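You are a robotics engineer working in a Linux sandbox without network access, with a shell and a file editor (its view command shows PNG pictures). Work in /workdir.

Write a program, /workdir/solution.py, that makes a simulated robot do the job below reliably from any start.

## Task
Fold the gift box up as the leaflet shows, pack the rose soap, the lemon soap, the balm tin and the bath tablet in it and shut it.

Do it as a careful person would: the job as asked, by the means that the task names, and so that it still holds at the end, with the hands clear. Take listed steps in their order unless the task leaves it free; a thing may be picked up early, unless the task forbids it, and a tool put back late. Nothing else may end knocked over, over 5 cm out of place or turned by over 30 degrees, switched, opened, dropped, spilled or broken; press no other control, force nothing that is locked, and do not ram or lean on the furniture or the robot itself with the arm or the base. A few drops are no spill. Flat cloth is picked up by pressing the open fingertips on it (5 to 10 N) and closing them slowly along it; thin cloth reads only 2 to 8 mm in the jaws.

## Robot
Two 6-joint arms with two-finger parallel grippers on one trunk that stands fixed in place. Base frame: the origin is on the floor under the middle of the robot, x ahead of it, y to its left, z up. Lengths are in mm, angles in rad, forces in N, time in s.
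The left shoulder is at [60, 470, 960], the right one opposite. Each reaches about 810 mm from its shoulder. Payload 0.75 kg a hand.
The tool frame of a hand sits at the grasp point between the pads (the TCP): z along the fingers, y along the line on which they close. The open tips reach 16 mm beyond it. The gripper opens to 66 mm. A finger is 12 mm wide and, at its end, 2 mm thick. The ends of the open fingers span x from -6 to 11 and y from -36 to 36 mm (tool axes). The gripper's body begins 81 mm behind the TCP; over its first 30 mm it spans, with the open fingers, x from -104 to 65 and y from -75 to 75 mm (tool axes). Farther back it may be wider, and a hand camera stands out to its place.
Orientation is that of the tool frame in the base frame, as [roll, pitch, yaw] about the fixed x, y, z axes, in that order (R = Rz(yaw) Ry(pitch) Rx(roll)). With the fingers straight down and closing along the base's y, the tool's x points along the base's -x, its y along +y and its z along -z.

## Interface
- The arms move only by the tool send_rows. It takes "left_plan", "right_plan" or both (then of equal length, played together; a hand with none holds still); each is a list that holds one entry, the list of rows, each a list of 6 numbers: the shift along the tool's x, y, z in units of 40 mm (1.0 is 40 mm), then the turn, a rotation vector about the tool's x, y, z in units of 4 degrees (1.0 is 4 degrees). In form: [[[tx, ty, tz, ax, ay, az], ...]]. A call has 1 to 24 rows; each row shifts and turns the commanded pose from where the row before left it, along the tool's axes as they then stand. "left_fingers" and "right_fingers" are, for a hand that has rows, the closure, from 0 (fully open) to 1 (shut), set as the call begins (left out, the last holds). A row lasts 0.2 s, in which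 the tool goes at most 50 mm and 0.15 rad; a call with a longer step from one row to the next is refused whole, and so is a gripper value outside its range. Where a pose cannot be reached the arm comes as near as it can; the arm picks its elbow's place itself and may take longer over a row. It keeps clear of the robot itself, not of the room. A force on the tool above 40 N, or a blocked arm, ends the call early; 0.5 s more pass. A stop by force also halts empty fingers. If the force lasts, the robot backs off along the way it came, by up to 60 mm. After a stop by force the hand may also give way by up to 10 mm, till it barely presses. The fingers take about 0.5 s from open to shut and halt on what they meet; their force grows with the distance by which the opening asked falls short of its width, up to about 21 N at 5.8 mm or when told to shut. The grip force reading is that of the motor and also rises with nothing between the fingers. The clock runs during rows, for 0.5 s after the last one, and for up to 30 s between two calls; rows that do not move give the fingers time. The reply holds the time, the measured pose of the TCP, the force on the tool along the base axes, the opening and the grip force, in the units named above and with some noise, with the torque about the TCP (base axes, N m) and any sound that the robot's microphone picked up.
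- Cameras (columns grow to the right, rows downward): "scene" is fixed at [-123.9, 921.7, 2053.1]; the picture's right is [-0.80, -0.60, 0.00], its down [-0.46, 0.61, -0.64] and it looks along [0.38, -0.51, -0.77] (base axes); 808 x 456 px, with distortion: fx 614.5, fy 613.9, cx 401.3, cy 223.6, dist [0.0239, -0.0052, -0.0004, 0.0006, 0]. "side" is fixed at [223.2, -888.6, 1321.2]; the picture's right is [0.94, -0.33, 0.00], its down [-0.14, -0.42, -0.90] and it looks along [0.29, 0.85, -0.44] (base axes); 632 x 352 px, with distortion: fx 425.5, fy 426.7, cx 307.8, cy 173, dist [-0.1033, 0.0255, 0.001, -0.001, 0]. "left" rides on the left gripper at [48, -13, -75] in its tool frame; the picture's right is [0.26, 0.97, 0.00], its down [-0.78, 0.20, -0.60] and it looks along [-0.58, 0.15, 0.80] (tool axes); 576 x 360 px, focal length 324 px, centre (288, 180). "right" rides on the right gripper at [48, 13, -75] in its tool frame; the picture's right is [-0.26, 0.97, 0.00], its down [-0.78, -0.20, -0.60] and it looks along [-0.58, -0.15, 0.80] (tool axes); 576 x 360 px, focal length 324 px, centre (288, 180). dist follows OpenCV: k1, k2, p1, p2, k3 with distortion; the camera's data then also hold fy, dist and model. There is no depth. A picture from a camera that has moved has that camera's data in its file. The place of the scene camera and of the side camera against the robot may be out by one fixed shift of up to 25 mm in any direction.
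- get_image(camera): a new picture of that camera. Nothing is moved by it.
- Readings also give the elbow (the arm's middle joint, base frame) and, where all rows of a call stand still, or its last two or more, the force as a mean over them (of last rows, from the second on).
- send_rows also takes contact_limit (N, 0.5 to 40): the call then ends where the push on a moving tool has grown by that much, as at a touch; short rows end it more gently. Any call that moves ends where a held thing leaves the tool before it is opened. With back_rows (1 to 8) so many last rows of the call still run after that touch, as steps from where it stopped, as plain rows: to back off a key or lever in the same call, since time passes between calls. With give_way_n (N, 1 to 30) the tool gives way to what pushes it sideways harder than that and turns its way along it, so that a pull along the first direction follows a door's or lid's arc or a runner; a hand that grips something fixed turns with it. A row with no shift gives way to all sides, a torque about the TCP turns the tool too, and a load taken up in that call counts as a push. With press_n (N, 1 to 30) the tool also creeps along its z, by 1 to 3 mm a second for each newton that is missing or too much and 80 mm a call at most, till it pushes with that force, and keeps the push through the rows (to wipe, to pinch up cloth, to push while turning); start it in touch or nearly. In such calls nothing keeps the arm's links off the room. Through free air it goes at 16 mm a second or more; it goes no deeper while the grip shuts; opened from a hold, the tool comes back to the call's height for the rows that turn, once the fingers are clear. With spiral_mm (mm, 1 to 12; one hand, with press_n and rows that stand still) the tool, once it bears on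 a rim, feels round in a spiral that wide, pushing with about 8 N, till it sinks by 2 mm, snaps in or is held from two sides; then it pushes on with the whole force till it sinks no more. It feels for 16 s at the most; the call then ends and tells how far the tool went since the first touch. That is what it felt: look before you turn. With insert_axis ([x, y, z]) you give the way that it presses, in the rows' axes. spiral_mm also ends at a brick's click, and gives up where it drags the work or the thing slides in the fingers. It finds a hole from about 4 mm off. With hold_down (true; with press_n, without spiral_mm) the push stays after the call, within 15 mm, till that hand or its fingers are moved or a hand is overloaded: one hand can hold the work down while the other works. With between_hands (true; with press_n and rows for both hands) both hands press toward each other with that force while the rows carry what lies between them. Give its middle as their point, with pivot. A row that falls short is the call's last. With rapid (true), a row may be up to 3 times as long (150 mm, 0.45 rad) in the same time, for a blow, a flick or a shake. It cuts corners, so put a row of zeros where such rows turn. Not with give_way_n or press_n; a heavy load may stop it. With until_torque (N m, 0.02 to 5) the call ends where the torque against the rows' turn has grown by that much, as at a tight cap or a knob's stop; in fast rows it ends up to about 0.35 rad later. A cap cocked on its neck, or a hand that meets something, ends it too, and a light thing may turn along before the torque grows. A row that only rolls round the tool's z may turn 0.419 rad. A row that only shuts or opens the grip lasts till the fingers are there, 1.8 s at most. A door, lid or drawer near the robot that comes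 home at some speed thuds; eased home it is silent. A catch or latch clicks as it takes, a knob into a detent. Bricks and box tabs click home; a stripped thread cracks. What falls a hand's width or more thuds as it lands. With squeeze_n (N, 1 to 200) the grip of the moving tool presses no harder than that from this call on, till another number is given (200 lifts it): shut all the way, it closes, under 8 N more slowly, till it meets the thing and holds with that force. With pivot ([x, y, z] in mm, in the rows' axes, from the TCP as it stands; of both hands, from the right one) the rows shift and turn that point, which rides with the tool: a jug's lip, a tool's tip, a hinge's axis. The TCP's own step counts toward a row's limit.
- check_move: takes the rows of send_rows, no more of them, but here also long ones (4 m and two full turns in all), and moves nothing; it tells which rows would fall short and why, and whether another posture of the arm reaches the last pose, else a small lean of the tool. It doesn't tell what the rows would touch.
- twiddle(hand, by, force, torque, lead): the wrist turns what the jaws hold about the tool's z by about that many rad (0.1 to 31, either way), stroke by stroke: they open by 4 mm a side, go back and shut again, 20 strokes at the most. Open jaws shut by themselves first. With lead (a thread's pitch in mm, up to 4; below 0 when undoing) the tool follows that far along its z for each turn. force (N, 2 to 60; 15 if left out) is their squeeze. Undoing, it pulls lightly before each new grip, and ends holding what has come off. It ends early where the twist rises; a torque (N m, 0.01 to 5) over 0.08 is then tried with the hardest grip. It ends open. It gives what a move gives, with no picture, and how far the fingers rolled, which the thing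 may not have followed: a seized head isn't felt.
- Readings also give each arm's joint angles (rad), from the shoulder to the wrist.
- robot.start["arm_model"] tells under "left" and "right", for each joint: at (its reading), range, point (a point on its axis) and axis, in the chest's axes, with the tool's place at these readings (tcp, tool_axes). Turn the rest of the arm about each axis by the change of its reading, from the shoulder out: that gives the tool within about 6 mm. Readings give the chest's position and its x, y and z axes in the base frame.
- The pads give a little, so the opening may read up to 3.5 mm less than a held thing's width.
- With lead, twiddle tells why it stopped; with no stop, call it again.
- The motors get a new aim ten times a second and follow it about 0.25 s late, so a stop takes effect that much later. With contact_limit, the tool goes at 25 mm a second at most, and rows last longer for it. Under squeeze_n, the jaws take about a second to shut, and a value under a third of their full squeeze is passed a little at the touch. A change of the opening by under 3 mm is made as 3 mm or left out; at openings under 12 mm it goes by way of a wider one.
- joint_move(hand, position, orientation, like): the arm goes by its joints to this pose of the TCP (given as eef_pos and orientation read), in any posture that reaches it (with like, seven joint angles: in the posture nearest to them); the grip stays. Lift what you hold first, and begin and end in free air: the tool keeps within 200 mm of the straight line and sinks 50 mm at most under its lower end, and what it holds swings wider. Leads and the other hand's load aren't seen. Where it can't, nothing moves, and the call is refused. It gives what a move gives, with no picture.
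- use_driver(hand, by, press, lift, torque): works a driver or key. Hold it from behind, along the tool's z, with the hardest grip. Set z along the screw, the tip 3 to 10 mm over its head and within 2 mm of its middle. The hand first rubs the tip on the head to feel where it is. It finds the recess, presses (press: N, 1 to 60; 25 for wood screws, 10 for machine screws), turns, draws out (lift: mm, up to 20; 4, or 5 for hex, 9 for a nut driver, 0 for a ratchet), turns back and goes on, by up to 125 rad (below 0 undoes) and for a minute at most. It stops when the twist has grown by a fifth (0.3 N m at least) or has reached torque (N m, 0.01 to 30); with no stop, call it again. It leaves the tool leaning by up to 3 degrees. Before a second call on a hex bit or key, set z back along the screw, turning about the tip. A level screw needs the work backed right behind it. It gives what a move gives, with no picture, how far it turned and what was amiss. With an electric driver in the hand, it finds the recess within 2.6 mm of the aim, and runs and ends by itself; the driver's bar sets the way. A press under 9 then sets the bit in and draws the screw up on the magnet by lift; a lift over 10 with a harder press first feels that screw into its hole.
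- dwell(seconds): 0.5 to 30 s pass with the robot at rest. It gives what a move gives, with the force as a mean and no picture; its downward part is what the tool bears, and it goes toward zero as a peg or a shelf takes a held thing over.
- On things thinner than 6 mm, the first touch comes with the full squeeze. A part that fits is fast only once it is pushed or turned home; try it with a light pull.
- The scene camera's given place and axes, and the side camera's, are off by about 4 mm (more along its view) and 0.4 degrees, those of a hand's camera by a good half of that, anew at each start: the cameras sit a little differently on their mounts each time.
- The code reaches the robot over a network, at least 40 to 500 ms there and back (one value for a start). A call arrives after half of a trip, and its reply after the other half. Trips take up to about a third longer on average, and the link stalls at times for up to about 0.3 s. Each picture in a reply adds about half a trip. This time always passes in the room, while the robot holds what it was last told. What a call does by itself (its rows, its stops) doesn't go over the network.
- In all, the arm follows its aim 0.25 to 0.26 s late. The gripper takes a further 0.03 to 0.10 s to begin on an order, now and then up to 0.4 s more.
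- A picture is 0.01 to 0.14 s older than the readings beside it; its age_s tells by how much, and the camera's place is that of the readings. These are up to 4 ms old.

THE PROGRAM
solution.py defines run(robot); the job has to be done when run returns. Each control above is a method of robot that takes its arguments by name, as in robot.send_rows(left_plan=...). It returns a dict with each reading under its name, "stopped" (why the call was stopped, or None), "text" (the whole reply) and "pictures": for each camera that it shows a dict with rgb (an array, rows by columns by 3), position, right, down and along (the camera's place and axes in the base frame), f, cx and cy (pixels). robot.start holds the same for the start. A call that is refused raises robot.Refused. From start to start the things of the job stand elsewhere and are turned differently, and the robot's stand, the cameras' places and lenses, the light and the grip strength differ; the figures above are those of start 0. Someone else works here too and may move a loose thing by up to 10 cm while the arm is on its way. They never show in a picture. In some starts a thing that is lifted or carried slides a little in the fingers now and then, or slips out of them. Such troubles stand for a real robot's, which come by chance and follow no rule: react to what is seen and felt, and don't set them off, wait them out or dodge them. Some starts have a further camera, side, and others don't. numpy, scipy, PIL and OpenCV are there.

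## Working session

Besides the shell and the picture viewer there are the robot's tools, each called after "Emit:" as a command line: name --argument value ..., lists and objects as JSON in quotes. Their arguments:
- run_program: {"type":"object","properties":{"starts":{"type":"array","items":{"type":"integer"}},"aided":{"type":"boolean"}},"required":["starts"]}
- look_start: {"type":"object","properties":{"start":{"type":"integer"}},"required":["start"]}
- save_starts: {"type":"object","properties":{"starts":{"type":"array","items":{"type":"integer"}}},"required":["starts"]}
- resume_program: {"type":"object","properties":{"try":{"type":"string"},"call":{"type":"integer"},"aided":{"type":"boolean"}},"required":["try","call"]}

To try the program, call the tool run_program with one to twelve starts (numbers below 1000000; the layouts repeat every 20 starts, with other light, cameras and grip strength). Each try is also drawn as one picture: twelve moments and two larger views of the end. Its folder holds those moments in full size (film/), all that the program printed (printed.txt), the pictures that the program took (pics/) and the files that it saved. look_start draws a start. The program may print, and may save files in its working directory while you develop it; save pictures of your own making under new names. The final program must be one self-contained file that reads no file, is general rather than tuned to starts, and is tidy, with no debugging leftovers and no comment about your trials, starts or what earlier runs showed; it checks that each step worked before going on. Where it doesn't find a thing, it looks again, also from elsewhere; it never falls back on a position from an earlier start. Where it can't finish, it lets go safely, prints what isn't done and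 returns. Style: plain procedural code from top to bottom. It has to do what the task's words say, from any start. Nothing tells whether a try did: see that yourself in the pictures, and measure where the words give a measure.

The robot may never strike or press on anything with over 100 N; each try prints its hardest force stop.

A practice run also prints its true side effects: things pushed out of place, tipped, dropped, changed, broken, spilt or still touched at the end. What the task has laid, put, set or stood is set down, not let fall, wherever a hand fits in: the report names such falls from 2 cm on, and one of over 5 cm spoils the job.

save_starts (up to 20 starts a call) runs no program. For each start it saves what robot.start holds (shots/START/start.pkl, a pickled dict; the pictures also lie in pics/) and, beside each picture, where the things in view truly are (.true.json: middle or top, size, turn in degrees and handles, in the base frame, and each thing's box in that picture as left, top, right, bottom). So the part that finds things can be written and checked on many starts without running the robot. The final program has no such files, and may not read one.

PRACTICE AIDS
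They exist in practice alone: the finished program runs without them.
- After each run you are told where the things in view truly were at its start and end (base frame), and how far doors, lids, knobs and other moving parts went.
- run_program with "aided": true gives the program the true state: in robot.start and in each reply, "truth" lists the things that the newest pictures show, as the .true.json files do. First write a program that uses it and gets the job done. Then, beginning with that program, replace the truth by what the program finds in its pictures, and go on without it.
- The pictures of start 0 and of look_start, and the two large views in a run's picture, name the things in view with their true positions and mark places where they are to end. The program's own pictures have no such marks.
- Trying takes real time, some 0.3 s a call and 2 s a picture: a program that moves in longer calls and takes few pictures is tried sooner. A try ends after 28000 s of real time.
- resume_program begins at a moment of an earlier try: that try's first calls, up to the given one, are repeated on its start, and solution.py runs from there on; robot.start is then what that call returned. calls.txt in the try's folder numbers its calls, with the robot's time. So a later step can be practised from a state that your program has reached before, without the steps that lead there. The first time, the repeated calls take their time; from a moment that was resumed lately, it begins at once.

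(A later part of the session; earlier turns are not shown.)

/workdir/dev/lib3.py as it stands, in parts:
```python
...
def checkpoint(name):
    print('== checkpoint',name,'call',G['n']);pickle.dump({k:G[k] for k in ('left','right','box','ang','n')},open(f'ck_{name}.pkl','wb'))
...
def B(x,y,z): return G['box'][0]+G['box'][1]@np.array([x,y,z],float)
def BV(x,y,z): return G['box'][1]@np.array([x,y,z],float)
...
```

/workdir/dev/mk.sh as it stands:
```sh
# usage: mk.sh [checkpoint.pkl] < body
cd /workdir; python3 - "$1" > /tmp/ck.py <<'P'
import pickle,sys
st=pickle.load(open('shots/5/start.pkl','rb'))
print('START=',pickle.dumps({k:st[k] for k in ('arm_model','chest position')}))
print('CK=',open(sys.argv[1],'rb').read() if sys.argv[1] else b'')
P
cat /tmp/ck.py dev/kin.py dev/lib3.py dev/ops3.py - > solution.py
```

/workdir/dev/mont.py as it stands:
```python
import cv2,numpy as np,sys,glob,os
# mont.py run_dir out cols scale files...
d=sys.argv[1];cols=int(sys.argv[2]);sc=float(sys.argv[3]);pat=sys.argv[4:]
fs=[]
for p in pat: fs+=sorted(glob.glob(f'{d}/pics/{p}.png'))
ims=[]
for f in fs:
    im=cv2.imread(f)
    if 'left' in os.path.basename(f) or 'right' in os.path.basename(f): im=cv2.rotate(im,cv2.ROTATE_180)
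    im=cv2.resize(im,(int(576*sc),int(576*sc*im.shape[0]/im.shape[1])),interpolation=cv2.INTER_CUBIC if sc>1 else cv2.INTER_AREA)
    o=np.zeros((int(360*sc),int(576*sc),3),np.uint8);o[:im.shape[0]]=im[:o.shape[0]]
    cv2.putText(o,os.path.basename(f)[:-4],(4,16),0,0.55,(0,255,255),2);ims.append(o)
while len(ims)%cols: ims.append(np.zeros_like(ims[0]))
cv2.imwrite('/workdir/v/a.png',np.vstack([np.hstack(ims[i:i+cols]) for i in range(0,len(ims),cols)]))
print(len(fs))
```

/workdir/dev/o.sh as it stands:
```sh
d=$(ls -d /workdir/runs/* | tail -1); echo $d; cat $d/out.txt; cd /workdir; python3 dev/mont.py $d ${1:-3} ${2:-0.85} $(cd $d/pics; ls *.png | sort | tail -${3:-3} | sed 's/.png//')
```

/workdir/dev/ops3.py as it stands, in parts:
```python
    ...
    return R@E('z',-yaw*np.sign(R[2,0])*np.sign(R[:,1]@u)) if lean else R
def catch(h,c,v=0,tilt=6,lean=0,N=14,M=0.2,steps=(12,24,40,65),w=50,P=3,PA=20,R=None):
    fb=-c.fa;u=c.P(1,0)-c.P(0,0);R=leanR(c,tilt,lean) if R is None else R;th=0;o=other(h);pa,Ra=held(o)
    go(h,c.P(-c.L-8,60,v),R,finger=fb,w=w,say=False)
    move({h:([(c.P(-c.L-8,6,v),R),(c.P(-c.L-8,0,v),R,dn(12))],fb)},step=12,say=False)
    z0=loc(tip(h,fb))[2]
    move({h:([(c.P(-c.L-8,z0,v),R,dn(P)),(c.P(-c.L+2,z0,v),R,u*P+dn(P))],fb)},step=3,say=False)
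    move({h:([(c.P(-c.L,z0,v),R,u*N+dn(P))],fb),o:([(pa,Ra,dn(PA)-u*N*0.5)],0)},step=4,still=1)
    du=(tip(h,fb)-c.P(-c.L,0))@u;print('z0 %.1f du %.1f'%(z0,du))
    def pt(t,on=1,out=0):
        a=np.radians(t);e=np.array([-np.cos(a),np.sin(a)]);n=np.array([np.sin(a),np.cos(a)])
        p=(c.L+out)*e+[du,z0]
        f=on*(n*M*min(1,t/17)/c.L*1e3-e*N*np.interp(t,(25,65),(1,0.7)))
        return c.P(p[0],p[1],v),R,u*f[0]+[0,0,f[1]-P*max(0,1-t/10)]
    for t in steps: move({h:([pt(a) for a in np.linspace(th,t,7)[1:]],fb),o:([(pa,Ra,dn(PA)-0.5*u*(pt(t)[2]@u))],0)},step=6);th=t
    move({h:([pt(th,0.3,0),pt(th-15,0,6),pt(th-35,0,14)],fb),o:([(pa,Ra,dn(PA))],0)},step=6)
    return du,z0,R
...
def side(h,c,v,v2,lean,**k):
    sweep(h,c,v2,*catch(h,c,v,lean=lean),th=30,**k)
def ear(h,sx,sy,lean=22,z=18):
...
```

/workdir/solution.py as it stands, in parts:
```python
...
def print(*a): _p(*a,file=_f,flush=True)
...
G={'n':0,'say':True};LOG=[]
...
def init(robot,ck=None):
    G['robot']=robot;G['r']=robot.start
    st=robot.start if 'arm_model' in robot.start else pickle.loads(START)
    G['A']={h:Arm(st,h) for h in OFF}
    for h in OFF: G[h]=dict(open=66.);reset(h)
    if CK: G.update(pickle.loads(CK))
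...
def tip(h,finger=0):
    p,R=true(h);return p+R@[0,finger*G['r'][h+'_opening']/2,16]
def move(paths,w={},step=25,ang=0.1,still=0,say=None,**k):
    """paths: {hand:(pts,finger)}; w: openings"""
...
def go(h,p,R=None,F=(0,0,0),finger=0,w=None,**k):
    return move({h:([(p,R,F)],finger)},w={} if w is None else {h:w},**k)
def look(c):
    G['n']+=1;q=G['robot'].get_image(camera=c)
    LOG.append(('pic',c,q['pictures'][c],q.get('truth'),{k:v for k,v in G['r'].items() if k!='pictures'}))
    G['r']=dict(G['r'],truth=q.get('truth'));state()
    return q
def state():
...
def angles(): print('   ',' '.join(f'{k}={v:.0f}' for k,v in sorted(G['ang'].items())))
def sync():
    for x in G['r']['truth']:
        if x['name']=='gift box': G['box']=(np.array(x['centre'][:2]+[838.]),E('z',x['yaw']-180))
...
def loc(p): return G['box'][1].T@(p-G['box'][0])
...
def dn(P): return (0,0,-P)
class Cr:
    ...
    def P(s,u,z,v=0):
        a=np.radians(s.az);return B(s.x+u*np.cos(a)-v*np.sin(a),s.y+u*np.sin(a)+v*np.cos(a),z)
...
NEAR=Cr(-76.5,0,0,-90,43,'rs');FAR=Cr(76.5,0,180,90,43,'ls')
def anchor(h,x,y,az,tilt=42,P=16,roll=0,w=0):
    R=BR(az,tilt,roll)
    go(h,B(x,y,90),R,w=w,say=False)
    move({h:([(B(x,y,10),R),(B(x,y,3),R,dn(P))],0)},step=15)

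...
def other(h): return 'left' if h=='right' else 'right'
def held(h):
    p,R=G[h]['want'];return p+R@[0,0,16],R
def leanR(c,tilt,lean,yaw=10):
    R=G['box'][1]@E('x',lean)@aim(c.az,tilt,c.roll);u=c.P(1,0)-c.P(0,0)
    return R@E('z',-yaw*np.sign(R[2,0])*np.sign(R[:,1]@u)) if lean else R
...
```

```bash
cd /workdir && tail -14 runs/038*/solution.py && sh dev/mk.sh <<'E'
def catch2(h,c,v=0,tilt=6,lean=0,N=14,M=0.2,w=50,P=3,PA=20,path=(4,8),dw=0,step=6):
    fb=-c.fa;u=c.P(1,0)-c.P(0,0);R=leanR(c,tilt,lean);th=0;o=other(h);pa,Ra=held(o)
    go(h,c.P(-c.L-8,30,v),R,finger=fb,w=w,say=False)
    move({h:([(c.P(-c.L-8,6,v),R),(c.P(-c.L-8,0,v),R,dn(12))],fb)},step=12,say=False)
    z0=loc(tip(h,fb))[2]
    move({h:([(c.P(-c.L-8,z0,v),R,dn(P)),(c.P(-c.L+2,z0,v),R,u*P+dn(P))],fb)},step=3,say=False)
    move({h:([(c.P(-c.L,z0,v),R,u*N+dn(P))],fb),o:([(pa,Ra,dn(PA)-u*N*0.5)],0)},step=4,still=1)
    du=(tip(h,fb)-c.P(-c.L,0))@u;print('z0 %.1f du %.1f'%(z0,du))
    def pt(t,on=1,out=0):
        a=np.radians(t);e=np.array([-np.cos(a),np.sin(a)]);n=np.array([np.sin(a),np.cos(a)])
        p=(c.L+out)*e+[du,z0]
        f=on*(n*M*min(1,t/17)/c.L*1e3-e*N*np.interp(t,(25,65),(1,0.7)))
        return c.P(p[0],p[1],v),R,u*f[0]+[0,0,f[1]-P*max(0,1-t/10)]
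    move({h:([pt(a) for a in path],fb)},step=step);th=path[-1]
    for i in range(dw):
        G['n']+=1;G['r']=G['robot'].dwell(seconds=1.5);print('dwell',loc(tip(h,fb)),[x['now'] for x in G['r']['truth'] if x['name']=='gift box right side'])
    move({h:([pt(th,0.3,0),pt(th,0,8),pt(th,0,14)],fb),o:([(pa,Ra,dn(PA))],0)},step=6);look(h);sync();angles()
def run(robot):
    init(robot);state();sync()
    anchor('left',0,20,-90,P=20,w=50)
    catch2('right',NEAR,v=-20,lean=20,path=(3,6,9),dw=4)
    catch2('right',NEAR,v=-20,lean=0,path=(3,6,9),dw=4)
    catch2('right',NEAR,v=-20,lean=20,path=(12,26,40),step=14,dw=2)
E
```

```text
    init(robot);state();sync()
    anchor('left',15,-5,-90,P=20)
    side('right',NEAR,-30,-62,20)
    if G['ang'].get('rs',0)<30: return
    go('right',B(-60,-150,120),say=False)
    p,R=held('left');d=BV(-35,15,0)
    move({'left':([(p,R,d/8+dn(16)),(p+d,R,d/8+dn(16)),(p+d,R,dn(16)),(p+d+[0,0,20],R)],0)},step=8);sync()
    anchor('left',-15,-5,-90,P=20)
    side('right',FAR,30,62,20)
    checkpoint('sides')
    if G['ang'].get('ls',0)<30: return
    anchor('left',0,35,-90)
    ear('right',1,-1);ear('right',-1,-1)
    checkpoint('bears')
```

Emit:
run_program --starts '[5]' --aided true

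```text
start 5: the program ran to its end; ended at 58 s after 33 calls; force stops 0; side effects: guest box is still touched; picture: runs/039_start5/film.png
truly, at the start (base frame, mm): gift box middle [410.0, -100.0, 839.0], turned 180.0 degrees; rose soap middle [441.0, 216.0, 847.0], turned -105.0 degrees; gift box inside top [410.0, -102.0, 841.0], turned 180.0 degrees; lemon soap middle [341.0, 139.0, 847.0], turned -80.0 degrees; balm tin middle [426.0, 142.0, 847.0], turned -7.0 degrees; bath tablet middle [355.0, 224.0, 847.0], turned -4.0 degrees; gift box right front ear middle [312.0, 5.0, 839.0], turned to -0.0 degrees (shut 90.0, open 0.0); gift box right side middle [312.0, -100.0, 839.0], turned to 0.0 degrees (shut 90.0, open 0.0); gift box front wall middle [410.0, 3.0, 839.0], turned to -0.0 degrees (shut 90.0, open 0.0); gift box wall top middle [410.0, 28.0, 839.0], turned to 0.0 degrees (shut 90.0, open 0.0); gift box inner wall middle [410.0, 52.0, 839.0], turned to 0.0 degrees (shut 90.0, open 0.0); gift box right back ear middle [312.0, -203.0, 839.0], turned to 0.0 degrees (shut 90.0, open 0.0); UV steriliser start button middle [543.0, 300.0, 868.0], slid to -0.0 (shut 0.0, open 2.0); gift box back wall middle [410.0, -204.0, 839.0], turned to -0.0 degrees (shut 90.0, open 0.0); gift box left front ear middle [508.0, 5.0, 839.0], turned to -0.0 degrees (shut 90.0, open 0.0); gift box left side middle [508.0, -100.0, 839.0], turned to 0.0 degrees (shut 90.0, open 0.0)
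truly, at the end (base frame, mm): gift box middle [416.0, -98.0, 839.0], turned -176.0 degrees; rose soap middle [441.0, 216.0, 847.0], turned -105.0 degrees; gift box inside top [417.0, -99.0, 841.0], turned -176.0 degrees; lemon soap middle [341.0, 139.0, 847.0], turned -80.0 degrees; balm tin middle [426.0, 142.0, 847.0], turned -7.0 degrees; bath tablet middle [355.0, 224.0, 847.0], turned -4.0 degrees; gift box right side middle [318.0, -104.0, 839.0], turned to 0.0 degrees (shut 90.0, open 0.0); gift box front wall middle [409.0, 5.0, 840.0], turned to 0.1 degrees (shut 90.0, open 0.0); gift box wall top middle [408.0, 30.0, 840.0], turned to -0.0 degrees (shut 90.0, open 0.0); gift box right back ear middle [326.0, -207.0, 840.0], turned to 0.0 degrees (shut 90.0, open 0.0); gift box left side middle [514.0, -91.0, 840.0], turned to 0.0 degrees (shut 90.0, open 0.0); gift box right front ear middle [311.0, 1.0, 840.0], turned to 0.0 degrees (shut 90.0, open 0.0); gift box inner wall middle [406.0, 55.0, 840.0], turned to -0.0 degrees (shut 90.0, open 0.0); gift box left front ear middle [507.0, 14.0, 840.0], turned to 0.0 degrees (shut 90.0, open 0.0); gift box back wall middle [423.0, -201.0, 840.0], turned to 0.0 degrees (shut 90.0, open 0.0); gift box left back ear middle [521.0, -193.0, 840.0], turned to 0.1 degrees (shut 90.0, open 0.0)
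truly, parts that move: gift box right front ear turns from 90 (shut) to 0 (open) degrees: -0 at the start, -0 to -0 on the way, 0 at the end; gift box right side turns from 90 (shut) to 0 (open) degrees: 0 at the start, 0 to 8.7 on the way, 0 at the end; gift box front wall turns from 90 (shut) to 0 (open) degrees: -0 at the start, -0 to 0.1 on the way, 0.1 at the end; gift box wall top turns from 90 (shut) to 0 (open) degrees: 0 at the start, 0 to 0 on the way, -0 at the end; gift box inner wall turns from 90 (shut) to 0 (open) degrees: 0 at the start, 0 to 0 on the way, -0 at the end; gift box right back ear turns from 90 (shut) to 0 (open) degrees: 0 at the start, 0 to 0 on the way, 0 at the end; UV steriliser start button slides from 0 (shut) to 2 (open) mm: -0 at the start, -0 to -0 on the way, -0 at the end; gift box back wall turns from 90 (shut) to 0 (open) degrees: -0 at the start, -0 to -0 on the way, 0 at the end
```

```bash
cd /workdir && sh dev/o.sh
```

```text
/workdir/runs/039_start5
l [ 0 20  3] e[-1  3 -1] F[ 2  0 25] o50  | 410,-100 y0 
r [-120  -20    3] e[-1 -1  1] F[-16   2   4] o52 l [ 0 20  3] e[ 0  2 -1] F[12  0 27] o50  | 410,-100 y0 
z0 3.1 du -0.7
r [-120  -20   10] e[ 3 -3 -3] F[-16  -1  -3] o52  | 413,-100 y2 rs=5 
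dwell [-116.5  -23.5    7.7] [5.6]
dwell [-116.3  -23.6    8.1] [6.1]
dwell [-116.2  -23.8    8.5] [6.6]
dwell [-115.9  -23.9    8.8] [7.1]
r [-134  -20   12] e[-1  1 -1] F[ 2  3 -1] o50 l [ 0 20  3] e[ 0  3 -1] F[ 3  0 26] o49  | 414,-99 y2 rs=1 
    rs=1
r [-119  -20    0] e[0 0 0] F[-15   1   1] o52 l [-3 19  3] e[ 1  3 -1] F[10  0 25] o49  | 414,-99 y2 
z0 0.4 du 0.2
r [-119  -20    7] e[ 0  0 -3] F[-18  -1  -4] o53  | 414,-99 y2 rs=6 
dwell [-118.6  -20.6    5.2] [6.6]
dwell [-118.7  -20.5    5.7] [7.5]
dwell [-118.4  -20.6    6.2] [8.1]
dwell [-118.2  -20.7    6.8] [8.7]
r [-133  -20    9] e[1 1 0] F[ 3  4 -1] o50 l [-3 19  3] e[ 1  4 -1] F[ 2  0 24] o49  | 414,-99 y3 rs=0 
    rs=0
r [-120  -20    3] e[-1 -2  0] F[-15  -1   2] o52 l [-3 19  3] e[ 1  3 -1] F[12  0 23] o49  | 414,-99 y3 
z0 3.4 du -1.0
r [-110  -20   31] e[ 37 -19   0] F[ 0  0 -3] o50  | 417,-98 y4 
dwell [-74.6 -40.5  32.4] [0.0]
dwell [-74.4 -40.3  32.9] [0.0]
r [-121  -20   40] e[ 0  1 -1] F[ 2  2 -2] o50 l [-3 19  3] e[ 0  4 -1] F[ 0  1 23] o48  | 416,-98 y4 
    rs=0
3
```

```bash
cd /workdir && sh dev/mk.sh <<'E'
def ta(n='gift box right side'): return [x['now'] for x in G['r']['truth'] if x['name']==n][0]
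def catch2(h,c,v=0,tilt=6,lean=0,N=12,M=0.2,w=50,P=3,PA=20,path=(6,9,12,15,18)):
    fb=-c.fa;u=c.P(1,0)-c.P(0,0);R=leanR(c,tilt,lean);th=0;o=other(h);pa,Ra=held(o)
    go(h,c.P(-c.L-8,30,v),R,finger=fb,w=w,say=False)
    move({h:([(c.P(-c.L-8,6,v),R),(c.P(-c.L-8,0,v),R,dn(12))],fb)},step=12,say=False)
    z0=loc(tip(h,fb))[2]
    move({h:([(c.P(-c.L-8,z0,v),R,dn(P)),(c.P(-c.L+2,z0,v),R,u*P+dn(P))],fb)},step=3,say=False)
    move({h:([(c.P(-c.L,z0,v),R,u*N+dn(P))],fb),o:([(pa,Ra,dn(PA)-u*N*0.5)],0)},step=4,still=1,say=False);sync()
    du=(tip(h,fb)-c.P(-c.L,0))@u;z1=loc(tip(h,fb))[2];print('tilt',tilt,'lean',lean,'N',N,'z0 %.1f z1 %.1f du %.1f'%(z0,z1,du))
    def pt(t,on=1,out=0):
        a=np.radians(t);e=np.array([-np.cos(a),np.sin(a)]);n=np.array([np.sin(a),np.cos(a)])
        p=(c.L+out)*e+[du,z0]
        f=on*(n*M*min(1,t/17)/c.L*1e3-e*N*np.interp(t,(25,65),(1,0.7)))
        return c.P(p[0],p[1],v),R,u*f[0]+[0,0,f[1]-P*max(0,1-t/10)]
    s=''
    for a in path:
        r=move({h:([pt(a)],fb)},step=3,say=False);t=loc(tip(h,fb));th=a
        s+='[%d: %.1f slip %.1f x %.1f F%s] '%(a,ta(),t[2]-z1-43*np.sin(np.radians(ta())),t[0],np.array(r[h+'_wrist_force']).round().astype(int))
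        if ta()>12.5 or t[0]>-112: break
    print(s)
    move({h:([pt(th,0.3,0),pt(th,0,8),pt(th,0,14)],fb),o:([(pa,Ra,dn(PA))],0)},step=6,say=False);sync()
    go(h,c.P(-c.L+10,20,v),R,finger=fb,say=False);go(h,c.P(-c.L+10,3,v),R,dn(10),finger=fb,say=False);go(h,c.P(-c.L+10,20,v),R,finger=fb,say=False);sync()
def run(robot):
    init(robot);state();sync()
    anchor('left',0,20,-90,P=20,w=50)
    for tilt,lean,N in ((6,20,12),(6,0,12),(-10,0,12),(18,0,12),(-10,20,12),(18,20,12),(6,0,6),(6,20,6)):
        catch2('right',NEAR,v=-20,lean=lean,tilt=tilt,N=N)
E
```

```text
(no output)
```

Emit:
run_program --starts '[5]' --aided true

```text
start 5: the program ran to its end; ended at 127 s after 95 calls; force stops 0; side effects: guest box is still touched; picture: runs/040_start5/film.png
truly, at the start (base frame, mm): gift box middle [410.0, -100.0, 839.0], turned 180.0 degrees; rose soap middle [441.0, 216.0, 847.0], turned -105.0 degrees; gift box inside top [410.0, -102.0, 841.0], turned 180.0 degrees; lemon soap middle [341.0, 139.0, 847.0], turned -80.0 degrees; balm tin middle [426.0, 142.0, 847.0], turned -7.0 degrees; bath tablet middle [355.0, 224.0, 847.0], turned -4.0 degrees; gift box right front ear middle [312.0, 5.0, 839.0], turned to -0.0 degrees (shut 90.0, open 0.0); gift box right side middle [312.0, -100.0, 839.0], turned to 0.0 degrees (shut 90.0, open 0.0); gift box front wall middle [410.0, 3.0, 839.0], turned to -0.0 degrees (shut 90.0, open 0.0); gift box wall top middle [410.0, 28.0, 839.0], turned to 0.0 degrees (shut 90.0, open 0.0); gift box inner wall middle [410.0, 52.0, 839.0], turned to 0.0 degrees (shut 90.0, open 0.0); gift box right back ear middle [312.0, -203.0, 839.0], turned to 0.0 degrees (shut 90.0, open 0.0); UV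 steriliser start button middle [543.0, 300.0, 868.0], slid to -0.0 (shut 0.0, open 2.0); gift box back wall middle [410.0, -204.0, 839.0], turned to -0.0 degrees (shut 90.0, open 0.0); gift box left front ear middle [508.0, 5.0, 839.0], turned to -0.0 degrees (shut 90.0, open 0.0); gift box left side middle [508.0, -100.0, 839.0], turned to 0.0 degrees (shut 90.0, open 0.0)
truly, at the end (base frame, mm): gift box middle [414.0, -98.0, 839.0], turned -178.0 degrees; rose soap middle [441.0, 216.0, 847.0], turned -105.0 degrees; gift box inside top [414.0, -100.0, 841.0], turned -178.0 degrees; lemon soap middle [341.0, 139.0, 847.0], turned -80.0 degrees; balm tin middle [426.0, 142.0, 847.0], turned -7.0 degrees; bath tablet middle [355.0, 224.0, 847.0], turned -4.0 degrees; gift box right side middle [316.0, -101.0, 840.0], turned to 1.1 degrees (shut 90.0, open 0.0); gift box front wall middle [411.0, 5.0, 840.0], turned to 0.1 degrees (shut 90.0, open 0.0); gift box right back ear middle [319.0, -203.0, 840.0], turned to 0.6 degrees (shut 90.0, open 0.0); gift box wall top middle [411.0, 30.0, 840.0], turned to -0.0 degrees (shut 90.0, open 0.0); gift box left side middle [512.0, -96.0, 840.0], turned to 0.0 degrees (shut 90.0, open 0.0); gift box inner wall middle [410.0, 54.0, 840.0], turned to -0.0 degrees (shut 90.0, open 0.0); gift box right front ear middle [313.0, 4.0, 840.0], turned to 0.1 degrees (shut 90.0, open 0.0); gift box left front ear middle [509.0, 10.0, 840.0], turned to 0.0 degrees (shut 90.0, open 0.0); gift box back wall middle [417.0, -201.0, 839.0], turned to 0.0 degrees (shut 90.0, open 0.0); gift box left back ear middle [515.0, -198.0, 840.0], turned to 0.0 degrees (shut 90.0, open 0.0)
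truly, parts that move: gift box right front ear turns from 90 (shut) to 0 (open) degrees: -0 at the start, -0 to 0.1 on the way, 0.1 at the end; gift box right side turns from 90 (shut) to 0 (open) degrees: 0 at the start, -0.1 to 15.3 on the way, 1.1 at the end; gift box front wall turns from 90 (shut) to 0 (open) degrees: -0 at the start, -0 to 0.1 on the way, 0.1 at the end; gift box wall top turns from 90 (shut) to 0 (open) degrees: 0 at the start, 0 to 0 on the way, -0 at the end; gift box inner wall turns from 90 (shut) to 0 (open) degrees: 0 at the start, 0 to 0 on the way, -0 at the end; gift box right back ear turns from 90 (shut) to 0 (open) degrees: 0 at the start, 0 to 0.6 on the way, 0.6 at the end; UV steriliser start button slides from 0 (shut) to 2 (open) mm: -0 at the start, -0 to -0 on the way, -0 at the end; gift box back wall turns from 90 (shut) to 0 (open) degrees: -0 at the start, -0 to -0 on the way, 0 at the end
```

```bash
cd /workdir && sh dev/o.sh
```

```text
/workdir/runs/040_start5
l [ 0 20  3] e[ 0  3 -1] F[ 2  0 28] o50  | 410,-100 y0 
tilt 6 lean 20 N 12 z0 3.3 z1 3.8 du -1.0
[6: 1.9 slip -0.2 x -120.4 F[-13   1  -3]] [9: 5.0 slip -0.4 x -120.5 F[-16  -1  -5]] [12: 7.7 slip -0.2 x -120.2 F[-15   0  -5]] [15: 11.1 slip -0.4 x -119.4 F[-17  -1  -4]] [18: 12.5 slip -0.4 x -118.7 F[-16  -1  -4]] 
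tilt 6 lean 0 N 12 z0 0.4 z1 0.8 du 0.3
[6: 1.9 slip -0.1 x -119.3 F[-15  -2  -3]] [9: 5.0 slip -0.2 x -119.1 F[-16  -1  -4]] [12: 8.6 slip -0.3 x -119.1 F[-16  -2  -3]] [15: 11.0 slip -0.2 x -118.5 F[-18  -1  -3]] [18: 15.3 slip -0.3 x -117.7 F[-17  -1  -4]] 
tilt -10 lean 0 N 12 z0 11.2 z1 10.0 du 28.1
[6: 0.6 slip 1.0 x -78.6 F[-23 -16  -2]] 
tilt 18 lean 0 N 12 z0 0.8 z1 1.0 du 0.5
[6: 4.8 slip -0.5 x -118.7 F[-14   0  -3]] [9: 8.5 slip -0.4 x -118.4 F[-15   0  -4]] [12: 11.6 slip -0.5 x -118.0 F[-16   0  -3]] [15: 13.8 slip -0.4 x -117.4 F[-17   0  -4]] 
tilt -10 lean 20 N 12 z0 10.4 z1 9.9 du 32.5
[6: 0.9 slip 4.1 x -60.4 F[-18 -16   4]] 
tilt 18 lean 20 N 12 z0 3.3 z1 3.6 du -1.1
[6: 2.5 slip -0.4 x -120.7 F[-14   2  -3]] [9: 6.6 slip -0.5 x -120.6 F[-15  -2  -4]] [12: 9.2 slip -0.5 x -120.3 F[-15  -1  -4]] [15: 12.6 slip -0.2 x -118.7 F[-17   0  -3]] 
tilt 6 lean 0 N 6 z0 0.6 z1 0.5 du 0.4
[6: 5.3 slip -0.5 x -119.2 F[-8 -1 -2]] [9: 8.8 slip -0.5 x -118.7 F[-8 -1 -4]] [12: 10.5 slip -0.5 x -118.7 F[-8 -1 -4]] [15: 14.2 slip -0.6 x -118.2 F[-9  0 -4]] 
tilt 6 lean 20 N 6 z0 3.2 z1 3.8 du -1.2
[6: 3.4 slip -0.6 x -120.6 F[-6  0 -2]] [9: 6.5 slip -0.8 x -120.6 F[-8 -2 -4]] [12: 9.0 slip -0.8 x -120.4 F[-8 -3 -4]] [15: 11.9 slip -0.6 x -120.0 F[-9 -1 -5]] [18: 15.1 slip -0.8 x -119.6 F[-10  -1  -6]] 
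3
```

```bash
cd /workdir && python3 - <<'E'
s=open('solution.py').read()
s=s.replace("path=(6,9,12,15,18)","path=range(9,54,3)").replace("if ta()>12.5 or t[0]>-112: break","if ta()<4 and a>15: break")
s=s.replace("((6,20,12),(6,0,12),(-10,0,12),(18,0,12),(-10,20,12),(18,20,12),(6,0,6),(6,20,6))","((6,20,12),(6,0,12),(18,20,12))").replace("tilt=tilt,N=N)","tilt=tilt,N=N)\n        if ta()>5: break")
open('solution.py','w').write(s)
E
```

```text
(no output)
```

Emit:
run_program --starts '[5]' --aided true

```text
start 5: the program ran to its end; ended at 34 s after 25 calls; force stops 0; side effects: guest box is still touched; picture: runs/041_start5/film.png
truly, at the start (base frame, mm): gift box middle [410.0, -100.0, 839.0], turned 180.0 degrees; rose soap middle [441.0, 216.0, 847.0], turned -105.0 degrees; gift box inside top [410.0, -102.0, 841.0], turned 180.0 degrees; lemon soap middle [341.0, 139.0, 847.0], turned -80.0 degrees; balm tin middle [426.0, 142.0, 847.0], turned -7.0 degrees; bath tablet middle [355.0, 224.0, 847.0], turned -4.0 degrees; gift box right front ear middle [312.0, 5.0, 839.0], turned to -0.0 degrees (shut 90.0, open 0.0); gift box right side middle [312.0, -100.0, 839.0], turned to 0.0 degrees (shut 90.0, open 0.0); gift box front wall middle [410.0, 3.0, 839.0], turned to -0.0 degrees (shut 90.0, open 0.0); gift box wall top middle [410.0, 28.0, 839.0], turned to 0.0 degrees (shut 90.0, open 0.0); gift box inner wall middle [410.0, 52.0, 839.0], turned to 0.0 degrees (shut 90.0, open 0.0); gift box right back ear middle [312.0, -203.0, 839.0], turned to 0.0 degrees (shut 90.0, open 0.0); UV steriliser start button middle [543.0, 300.0, 868.0], slid to -0.0 (shut 0.0, open 2.0); gift box back wall middle [410.0, -204.0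, 839.0], turned to -0.0 degrees (shut 90.0, open 0.0); gift box left front ear middle [508.0, 5.0, 839.0], turned to -0.0 degrees (shut 90.0, open 0.0); gift box left side middle [508.0, -100.0, 839.0], turned to 0.0 degrees (shut 90.0, open 0.0)
truly, at the end (base frame, mm): gift box middle [411.0, -100.0, 839.0], turned -179.0 degrees; rose soap middle [441.0, 216.0, 847.0], turned -105.0 degrees; gift box inside top [411.0, -102.0, 841.0], turned -179.0 degrees; lemon soap middle [341.0, 139.0, 847.0], turned -80.0 degrees; balm tin middle [426.0, 142.0, 847.0], turned -7.0 degrees; bath tablet middle [355.0, 224.0, 847.0], turned -4.0 degrees; gift box right side middle [313.0, -101.0, 844.0], turned to 12.3 degrees (shut 90.0, open 0.0); gift box front wall middle [410.0, 3.0, 839.0], turned to 0.0 degrees (shut 90.0, open 0.0); gift box right back ear middle [315.0, -204.0, 844.0], turned to 0.2 degrees (shut 90.0, open 0.0); gift box wall top middle [410.0, 28.0, 840.0], turned to -0.0 degrees (shut 90.0, open 0.0); gift box left side middle [509.0, -99.0, 839.0], turned to 0.0 degrees (shut 90.0, open 0.0); gift box inner wall middle [409.0, 53.0, 840.0], turned to -0.0 degrees (shut 90.0, open 0.0); gift box right front ear middle [312.0, 4.0, 844.0], turned to 0.1 degrees (shut 90.0, open 0.0); gift box left front ear middle [508.0, 6.0, 840.0], turned to -0.0 degrees (shut 90.0, open 0.0); gift box back wall middle [412.0, -203.0, 839.0], turned to 0.0 degrees (shut 90.0, open 0.0); gift box left back ear middle [510.0, -202.0, 840.0], turned to 0.0 degrees (shut 90.0, open 0.0)
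truly, parts that move: gift box right front ear turns from 90 (shut) to 0 (open) degrees: -0 at the start, -0 to 0.1 on the way, 0.1 at the end; gift box right side turns from 90 (shut) to 0 (open) degrees: 0 at the start, 0 to 60.7 on the way, 12.3 at the end; gift box front wall turns from 90 (shut) to 0 (open) degrees: -0 at the start, -0 to -0 on the way, 0 at the end; gift box wall top turns from 90 (shut) to 0 (open) degrees: 0 at the start, 0 to 0 on the way, -0 at the end; gift box inner wall turns from 90 (shut) to 0 (open) degrees: 0 at the start, 0 to 0 on the way, -0 at the end; gift box right back ear turns from 90 (shut) to 0 (open) degrees: 0 at the start, 0 to 0.2 on the way, 0.2 at the end; UV steriliser start button slides from 0 (shut) to 2 (open) mm: -0 at the start, -0 to -0 on the way, -0 at the end; gift box back wall turns from 90 (shut) to 0 (open) degrees: -0 at the start, -0 to -0 on the way, 0 at the end
```

```bash
cd /workdir && sh dev/o.sh
```

```text
/workdir/runs/041_start5
l [ 0 20  3] e[ 0  3 -1] F[ 2  0 28] o50  | 410,-100 y0 
tilt 6 lean 20 N 12 z0 3.3 z1 3.8 du -1.0
[9: 5.0 slip -0.6 x -120.3 F[-15   0  -3]] [12: 7.2 slip -0.3 x -120.0 F[-14  -1  -5]] [15: 10.6 slip -0.1 x -120.0 F[-15   0  -4]] [18: 12.7 slip -0.3 x -119.1 F[-17  -1  -3]] [21: 14.3 slip -0.3 x -118.7 F[-17   0  -4]] [24: 17.4 slip -0.3 x -117.9 F[-16  -1  -3]] [27: 21.1 slip -0.3 x -117.0 F[-17   0  -3]] [30: 25.6 slip -0.4 x -115.7 F[-16   0  -1]] [33: 28.8 slip -0.3 x -114.7 F[-15   0  -1]] [36: 34.7 slip -0.3 x -112.3 F[-15   0   1]] [39: 40.9 slip -0.4 x -109.6 F[-14  -2   4]] [42: 42.1 slip -0.2 x -108.9 F[-15  -2   4]] [45: 47.5 slip -0.2 x -106.1 F[-14  -2   4]] [48: 53.6 slip 0.0 x -102.7 F[-13  -1   6]] [51: 60.7 slip -0.2 x -98.3 F[-12  -1   7]] 
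3
```

```bash
cd /workdir && sh dev/mk.sh <<'E'
def ta(n='gift box right side'): return [x['now'] for x in G['r']['truth'] if x['name']==n][0]
def catch2(h,c,path,two,v=-20,tilt=6,lean=20,N=12,M=0.2,w=50,P=3,PA=20,step=6):
    fb=-c.fa;u=c.P(1,0)-c.P(0,0);R=leanR(c,tilt,lean);th=0;o=other(h);pa,Ra=held(o)
    go(h,c.P(-c.L-8,30,v),R,finger=fb,w=w,say=False)
    move({h:([(c.P(-c.L-8,6,v),R),(c.P(-c.L-8,0,v),R,dn(12))],fb)},step=12,say=False)
    z0=loc(tip(h,fb))[2]
    move({h:([(c.P(-c.L-8,z0,v),R,dn(P)),(c.P(-c.L+2,z0,v),R,u*P+dn(P))],fb)},step=3,say=False)
    move({h:([(c.P(-c.L,z0,v),R,u*N+dn(P))],fb),o:([(pa,Ra,dn(PA)-u*N*0.5)],0)},step=4,still=1,say=False);sync()
    du=(tip(h,fb)-c.P(-c.L,0))@u;z1=loc(tip(h,fb))[2];print('tilt',tilt,'lean',lean,'N',N,'z0 %.1f z1 %.1f du %.1f'%(z0,z1,du))
    def pt(t,on=1,out=0):
        a=np.radians(t);e=np.array([-np.cos(a),np.sin(a)]);n=np.array([np.sin(a),np.cos(a)])
        p=(c.L+out)*e+[du,z0]
        f=on*(n*M*min(1,t/17)/c.L*1e3-e*N*np.interp(t,(25,65),(1,0.7)))
        return c.P(p[0],p[1],v),R,u*f[0]+[0,0,f[1]-P*max(0,1-t/10)]
    s=''
    for a in path:
        P_={h:([pt(b) for b in a],fb)}
        if two: P_[o]=([(pa,Ra,dn(PA)-0.5*u*(pt(a[-1])[2]@u))],0)
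        r=move(P_,step=step,say=False);t=loc(tip(h,fb));th=a[-1]
        s+='[%d: %.1f slip %.1f x %.1f F%s] '%(th,ta(),t[2]-z1-43*np.sin(np.radians(ta())),t[0],np.array(r[h+'_wrist_force']).round().astype(int))
        if ta()<4 and th>15: break
    print(s)
    move({h:([pt(th,0.3,0),pt(th,0,8),pt(th,0,14)],fb),o:([(pa,Ra,dn(PA))],0)},step=6,say=False);sync();print(ta())
def run(robot):
    init(robot);state();sync()
    anchor('left',0,20,-90,P=20,w=50)
    slow=[range(2,13,2),range(14,25,2),range(27,43,3)]
    for path,two,N in ((slow,1,12),(slow,0,12),(slow,0,20),([range(1,13),range(13,25),range(25,43)],0,12)):
        catch2('right',NEAR,path,two,N=N)
        if ta()>5: break
E
```

```text
(no output)
```

Emit:
run_program --starts '[5]' --aided true

```text
start 5: the program ran to its end; ended at 23 s after 10 calls; force stops 0; side effects: guest box is still touched; picture: runs/042_start5/film.png
truly, at the start (base frame, mm): gift box middle [410.0, -100.0, 839.0], turned 180.0 degrees; rose soap middle [441.0, 216.0, 847.0], turned -105.0 degrees; gift box inside top [410.0, -102.0, 841.0], turned 180.0 degrees; lemon soap middle [341.0, 139.0, 847.0], turned -80.0 degrees; balm tin middle [426.0, 142.0, 847.0], turned -7.0 degrees; bath tablet middle [355.0, 224.0, 847.0], turned -4.0 degrees; gift box right front ear middle [312.0, 5.0, 839.0], turned to -0.0 degrees (shut 90.0, open 0.0); gift box right side middle [312.0, -100.0, 839.0], turned to 0.0 degrees (shut 90.0, open 0.0); gift box front wall middle [410.0, 3.0, 839.0], turned to -0.0 degrees (shut 90.0, open 0.0); gift box wall top middle [410.0, 28.0, 839.0], turned to 0.0 degrees (shut 90.0, open 0.0); gift box inner wall middle [410.0, 52.0, 839.0], turned to 0.0 degrees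 (shut 90.0, open 0.0); gift box right back ear middle [312.0, -203.0, 839.0], turned to 0.0 degrees (shut 90.0, open 0.0); UV steriliser start button middle [543.0, 300.0, 868.0], slid to -0.0 (shut 0.0, open 2.0); gift box back wall middle [410.0, -204.0, 839.0], turned to -0.0 degrees (shut 90.0, open 0.0); gift box left front ear middle [508.0, 5.0, 839.0], turned to -0.0 degrees (shut 90.0, open 0.0); gift box left side middle [508.0, -100.0, 839.0], turned to 0.0 degrees (shut 90.0, open 0.0)
truly, at the end (base frame, mm): gift box middle [411.0, -100.0, 839.0], turned -179.0 degrees; rose soap middle [441.0, 216.0, 847.0], turned -105.0 degrees; gift box inside top [411.0, -102.0, 841.0], turned -179.0 degrees; lemon soap middle [341.0, 139.0, 847.0], turned -80.0 degrees; balm tin middle [426.0, 142.0, 847.0], turned -7.0 degrees; bath tablet middle [355.0, 224.0, 847.0], turned -4.0 degrees; gift box right side middle [314.0, -101.0, 846.0], turned to 16.9 degrees (shut 90.0, open 0.0); gift box front wall middle [410.0, 3.0, 839.0], turned to 0.0 degrees (shut 90.0, open 0.0); gift box wall top middle [409.0, 28.0, 840.0], turned to -0.0 degrees (shut 90.0, open 0.0); gift box right back ear middle [316.0, -204.0, 846.0], turned to 0.0 degrees (shut 90.0, open 0.0); gift box left side middle [509.0, -99.0, 839.0], turned to 0.0 degrees (shut 90.0, open 0.0); gift box right front ear middle [313.0, 4.0, 846.0], turned to 0.0 degrees (shut 90.0, open 0.0); gift box inner wall middle [409.0, 53.0, 840.0], turned to -0.0 degrees (shut 90.0, open 0.0); gift box left front ear middle [508.0, 7.0, 840.0], turned to 0.0 degrees (shut 90.0, open 0.0); gift box back wall middle [413.0, -203.0, 839.0], turned to 0.0 degrees (shut 90.0, open 0.0); gift box left back ear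 middle [511.0, -201.0, 840.0], turned to 0.0 degrees (shut 90.0, open 0.0)
truly, parts that move: gift box right front ear turns from 90 (shut) to 0 (open) degrees: -0 at the start, -0 to -0 on the way, 0 at the end; gift box right side turns from 90 (shut) to 0 (open) degrees: 0 at the start, 0 to 40.5 on the way, 16.9 at the end; gift box front wall turns from 90 (shut) to 0 (open) degrees: -0 at the start, -0 to -0 on the way, 0 at the end; gift box wall top turns from 90 (shut) to 0 (open) degrees: 0 at the start, 0 to 0 on the way, -0 at the end; gift box inner wall turns from 90 (shut) to 0 (open) degrees: 0 at the start, 0 to 0 on the way, -0 at the end; gift box right back ear turns from 90 (shut) to 0 (open) degrees: 0 at the start, 0 to 0 on the way, 0 at the end; UV steriliser start button slides from 0 (shut) to 2 (open) mm: -0 at the start, -0 to -0 on the way, -0 at the end; gift box back wall turns from 90 (shut) to 0 (open) degrees: -0 at the start, -0 to -0 on the way, 0 at the end
```

```bash
cd /workdir && sh dev/o.sh
```

```text
/workdir/runs/042_start5
l [ 0 20  3] e[ 0  3 -1] F[ 2  0 28] o50  | 410,-100 y0 
tilt 6 lean 20 N 12 z0 3.2 z1 3.8 du -0.9
[12: 7.4 slip -0.3 x -120.0 F[-15  -2  -4]] [24: 16.4 slip -0.2 x -117.7 F[-17   0  -4]] [42: 40.5 slip -0.1 x -109.5 F[-14  -1   2]] 
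16.9
3
```

```bash
cd /workdir && head -c 2500 runs/038*/calls.txt; echo; echo; head -c 2000 runs/042*/calls.txt; ls runs/042*; cat runs/036*/out.txt | head -6; cat runs/037*/out.txt | head -6
```

```text
1 4.3 s send_rows
2 6.9 s send_rows
3 11.3 s send_rows
4 13.4 s send_rows
5 15.3 s send_rows
6 16.5 s send_rows
7 18.4 s send_rows
8 20.2 s send_rows
9 22.2 s send_rows
10 24.0 s send_rows
11 26.5 s send_rows
12 27.9 s send_rows
13 30.6 s send_rows
14 32.5 s send_rows
15 33.9 s send_rows
16 35.2 s send_rows
17 36.4 s send_rows
18 40.5 s send_rows
19 40.6 s get_image


1 4.3 s send_rows
2 6.9 s send_rows
3 11.2 s send_rows
4 12.6 s send_rows
5 14.5 s send_rows
6 15.8 s send_rows
7 17.6 s send_rows
8 19.5 s send_rows
9 21.3 s send_rows
10 23.2 s send_rows
calls.txt
film
film.png
out.txt
pics
printed.txt
solution.py
l [ 0 35  3] e[-1  3 -1] F[ 0  2 23] o0  | 410,-100 y0 
r [-120  -25    3] e[-1 -2  1] F[-8 -1  5] o46 l [ 0 35  3] e[-1  3 -1] F[ 4  2 21] o0  | 410,-100 y0 
z0 3.1 du -0.6
r [-88 -25  45] e[ 11 -12  -8] F[-2 -2  0] o45 l [ 0 35  3] e[ 0  4 -1] F[ 2  2 20] o0  | 413,-100 y2 
r [-121  -25   40] e[0 1 0] F[2 2 0] o45 l [ 0 35  3] e[ 0  4 -1] F[-1  2 21] o0  | 413,-100 y2 
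r [-53 -25  23] e[ 15 -17  -9] F[-2 -2  1] o45  | 413,-100 y2 
l [ 0 35  3] e[ 0  3 -1] F[-1  2 22] o0  | 410,-100 y0 
r [-120  -25    3] e[ 0 -2  0] F[-9  1  7] o52 l [ 0 35  3] e[ 0  3 -1] F[ 4  2 21] o0  | 411,-100 y0 
z0 3.3 du -0.1
r [-119  -25   12] e[ 0 -3 -4] F[-10  -2  -3] o51 l [ 0 35  3] e[ 1  3 -1] F[ 5  2 21] o0  | 411,-100 y1 rs=7 
r [-116  -25   21] e[25 -9  4] F[-1  0 -3] o50 l [ 0 35  3] e[ 1  3 -1] F[ 6  1 20] o0  | 413,-100 y2 rs=0 
r [-104  -25   36] e[ 20 -12   1] F[-1 -1 -2] o50 l [ 0 35  3] e[ 1  3 -1] F[ 5  2 21] o0  | 413,-100 y2 
```

```bash
cd /workdir && sed -i 's/def catch(h,c,v=0,tilt=6,lean=0,N=14/def catch(h,c,v=0,tilt=6,lean=0,N=12/' dev/ops3.py && sh dev/mk.sh <<'E'
def run(robot):
    init(robot);state();sync()
    anchor('left',15,15,-90,P=20,w=50)
    side('right',NEAR,-20,-62,20)
    if G['ang'].get('rs',0)<30: return
    go('right',B(-60,-150,120),say=False)
    p,R=held('left');d=BV(-35,15,0)
    move({'left':([(p,R,d/8+dn(16)),(p+d,R,d/8+dn(16)),(p+d,R,dn(16)),(p+d+[0,0,20],R)],0)},step=8);sync()
    anchor('left',-15,15,-90,P=20,w=50)
    side('right',FAR,20,62,20)
    checkpoint('sides')
    if G['ang'].get('ls',0)<30: return
    anchor('left',0,35,-90)
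    ear('right',1,-1);ear('right',-1,-1)
    checkpoint('bears')
E
```

```text
(no output)
```

Emit:
run_program --starts '[5]' --aided true

```text
start 5: the program ran to its end; ended at 121 s after 64 calls; force stops 0; side effects: guest box is still touched; picture: runs/043_start5/film.png
truly, at the start (base frame, mm): gift box middle [410.0, -100.0, 839.0], turned 180.0 degrees; rose soap middle [441.0, 216.0, 847.0], turned -105.0 degrees; gift box inside top [410.0, -102.0, 841.0], turned 180.0 degrees; lemon soap middle [341.0, 139.0, 847.0], turned -80.0 degrees; balm tin middle [426.0, 142.0, 847.0], turned -7.0 degrees; bath tablet middle [355.0, 224.0, 847.0], turned -4.0 degrees; gift box right front ear middle [312.0, 5.0, 839.0], turned to -0.0 degrees (shut 90.0, open 0.0); gift box right side middle [312.0, -100.0, 839.0], turned to 0.0 degrees (shut 90.0, open 0.0); gift box front wall middle [410.0, 3.0, 839.0], turned to -0.0 degrees (shut 90.0, open 0.0); gift box wall top middle [410.0, 28.0, 839.0], turned to 0.0 degrees (shut 90.0, open 0.0); gift box inner wall middle [410.0, 52.0, 839.0], turned to 0.0 degrees (shut 90.0, open 0.0); gift box right back ear middle [312.0, -203.0, 839.0], turned to 0.0 degrees (shut 90.0, open 0.0); UV steriliser start button middle [543.0, 300.0, 868.0], slid to -0.0 (shut 0.0, open 2.0); gift box back wall middle [410.0, -204.0, 839.0], turned to -0.0 degrees (shut 90.0, open 0.0); gift box left front ear middle [508.0, 5.0, 839.0], turned to -0.0 degrees (shut 90.0, open 0.0); gift box left side middle [508.0, -100.0, 839.0], turned to 0.0 degrees (shut 90.0, open 0.0)
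truly, at the end (base frame, mm): gift box middle [383.0, -79.0, 839.0], turned 180.0 degrees; rose soap middle [441.0, 216.0, 847.0], turned -105.0 degrees; gift box inside top [383.0, -81.0, 841.0], turned 180.0 degrees; lemon soap middle [341.0, 139.0, 847.0], turned -80.0 degrees; balm tin middle [426.0, 142.0, 847.0], turned -7.0 degrees; bath tablet middle [355.0, 224.0, 847.0], turned -4.0 degrees; gift box front wall middle [383.0, 24.0, 840.0], turned to 0.2 degrees (shut 90.0, open 0.0); gift box right back ear middle [327.0, -157.0, 864.0], turned to 90.0 degrees (shut 90.0, open 0.0); gift box right side middle [304.0, -78.0, 861.0], turned to 83.2 degrees (shut 90.0, open 0.0); gift box wall top middle [384.0, 49.0, 840.0], turned to -0.0 degrees (shut 90.0, open 0.0); gift box left side middle [460.0, -80.0, 861.0], turned to 86.7 degrees (shut 90.0, open 0.0); gift box right front ear middle [289.0, 22.0, 859.0], turned to -35.5 degrees (shut 90.0, open 0.0); gift box back wall middle [382.0, -182.0, 839.0], turned to 0.0 degrees (shut 90.0, open 0.0); gift box inner wall middle [384.0, 74.0, 840.0], turned to -0.0 degrees (shut 90.0, open 0.0); gift box left front ear middle [478.0, 20.0, 860.0], turned to -37.1 degrees (shut 90.0, open 0.0); gift box right lid wing middle [293.0, -282.0, 840.0], turned to 0.0 degrees (shut 90.0, open 0.0)
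truly, parts that move: gift box right front ear turns from 90 (shut) to 0 (open) degrees: -0 at the start, -74.3 to -0 on the way, -35.5 at the end; gift box right side turns from 90 (shut) to 0 (open) degrees: 0 at the start, 0 to 159.7 on the way, 83.2 at the end; gift box front wall turns from 90 (shut) to 0 (open) degrees: -0 at the start, -0 to 0.3 on the way, 0.2 at the end; gift box wall top turns from 90 (shut) to 0 (open) degrees: 0 at the start, 0 to 0 on the way, -0 at the end; gift box inner wall turns from 90 (shut) to 0 (open) degrees: 0 at the start, 0 to 0 on the way, -0 at the end; gift box right back ear turns from 90 (shut) to 0 (open) degrees: 0 at the start, -67.9 to 169 on the way, 90 at the end; UV steriliser start button slides from 0 (shut) to 2 (open) mm: -0 at the start, -0 to -0 on the way, -0 at the end; gift box back wall turns from 90 (shut) to 0 (open) degrees: -0 at the start, -0 to -0 on the way, 0 at the end
```

```bash
cd /workdir && sh dev/o.sh 2 1 4
```

```text
/workdir/runs/043_start5
l [15 15  3] e[ 0  3 -1] F[ 3 -1 26] o50  | 410,-100 y0 
r [-120  -20    3] e[-1 -1  0] F[-12   0   2] o52 l [15 15  3] e[ 0  3 -1] F[10 -1 26] o50  | 410,-100 y0 
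z0 3.4 du -1.2
r [-120  -20   12] e[ 0 -2 -3] F[-15  -1  -3] o52 l [15 15  3] e[ 0  3 -1] F[11  0 25] o49  | 411,-101 y0 rs=7 
r [-117  -20   21] e[-1 -3 -5] F[-17  -2  -4] o52 l [15 15  3] e[ 1  3 -1] F[12  0 26] o49  | 411,-101 y1 rs=16 
r [-111  -20   31] e[-2 -3 -3] F[-16  -2   2] o52 l [15 15  3] e[ 1  3 -1] F[ 9  0 24] o49  | 411,-101 y1 rs=34 
r [-96 -20  42] e[ 4 -2  2] F[-11  -4  12] o51 l [15 15  3] e[ 1  3 -1] F[ 4  1 22] o49  | 411,-101 y1 rs=70 
r [-127  -20   32] e[0 0 0] F[ 2  2 -1] o50 l [15 15  3] e[ 0  3 -1] F[ 0  2 23] o49  | 411,-101 y1 rs=33 
r [-54 -62  23] e[1 2 1] F[-10  -1  16] o51  | 411,-100 y1 rbe=-11 rs=141 rfe=-11 
r [-51 -62  19] e[1 2 2] F[-11   1  22] o51  | 411,-100 y1 rbe=-32 rs=148 rfe=-32 
r [-49 -62  15] e[2 2 1] F[-6  2 28] o50  | 411,-100 y1 rbe=-68 rs=160 rfe=-74 
    rbe=-33 rfe=-36 rs=85
l [-21  30  23] e[0 1 2] F[ 1  0 -3] o50  | 380,-83 y3 
l [-15  15   3] e[-1  3 -1] F[ 1  1 28] o50  | 380,-83 y3 
r [119 -20   4] e[0 1 0] F[12 -4  7] o52 l [-15  15   3] e[-1  3 -1] F[-8  1 27] o50  | 380,-83 y3 
z0 3.7 du -0.2
r [119 -20  13] e[ 0  1 -2] F[15  0 -4] o52 l [-15  15   3] e[-1  3 -1] F[-7  1 28] o50  | 380,-83 y3 ls=9 
r [116 -20  21] e[0 1 1] F[20  2  0] o52 l [-15  15   3] e[-2  3 -1] F[-8  0 26] o50  | 380,-83 y3 ls=26 
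r [110 -20  31] e[0 1 1] F[16  0  3] o52 l [-15  15   3] e[-1  3 -1] F[-7  1 28] o50  | 380,-83 y3 ls=42 
r [ 95 -20  43] e[-3  0  2] F[10  0  7] o51 l [-15  15   3] e[-1  3 -1] F[-4  0 26] o50  | 380,-83 y3 ls=70 
r [126 -20  32] e[-1  1 -3] F[-5 -3  0] o50 l [-15  15   3] e[-2  3 -1] F[ 2 -3 24] o50  | 380,-83 y3 ls=34 
r [ 53 -62  24] e[-3  5  4] F[13  4  8] o52  | 379,-83 y3 lbe=-11 ls=141 lfe=-11 
r [ 50 -62  19] e[-3  5  5] F[16  4 16] o51  | 379,-83 y2 lbe=-30 ls=148 lfe=-30 
r [ 48 -62  15] e[-5  5  2] F[11  3 24] o51  | 379,-83 y2 lbe=-72 ls=160 lfe=-76 
    lbe=-36 lfe=-37 ls=87 rbe=-33 rfe=-36 rs=85
== checkpoint sides call 40
l [ 0 35  3] e[0 3 0] F[-1  2 20] o0  | 385,-79 y2 
r [ 44 -66  18] e[-2  1 -3] F[-3 -1  1] o45  | 385,-79 y2 lbe=28 ls=87 
r [ 75 -62  18] e[ 6 -2 -2] F[ 8  3 -4] o46  | 384,-79 y1 ls=95 
r [ 74 -50  18] e[ 2 -4 -3] F[-2 -3  0] o28  | 381,-80 y-1 ls=92 
r [ 75 -46  18] e[ 1 -2 -3] F[-2 -3  1] o10  | 379,-81 y-2 ls=88 
r [ 75 -62  18] e[-1  3 -1] F[ 4  3 -1] o45  | 379,-81 y-2 
    lbe=28 lfe=-37 ls=87 rbe=-33 rfe=-36 rs=85
r [-44 -66  18] e[-1 -1 -3] F[-2 -3  0] o45  | 380,-80 y-2 rbe=117 rs=85 
r [-75 -62  18] e[-3 -1 -3] F[-3 -2 -1] o45  | 380,-80 y-2 rbe=114 rs=87 
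r [-74 -50  18] e[ 0 -1 -3] F[-3 -3  0] o28  | 383,-79 y0 rbe=141 
r [-75 -46  18] e[ 0  1 -3] F[ 0 -1  0] o10  | 383,-79 y0 rbe=169 
r [-75 -62  18] e[-1  2 -2] F[3 3 0] o45  | 383,-79 y0 rbe=117 
    lbe=28 lfe=-37 ls=87 rbe=90 rfe=-36 rs=84
== checkpoint bears call 64
4
```

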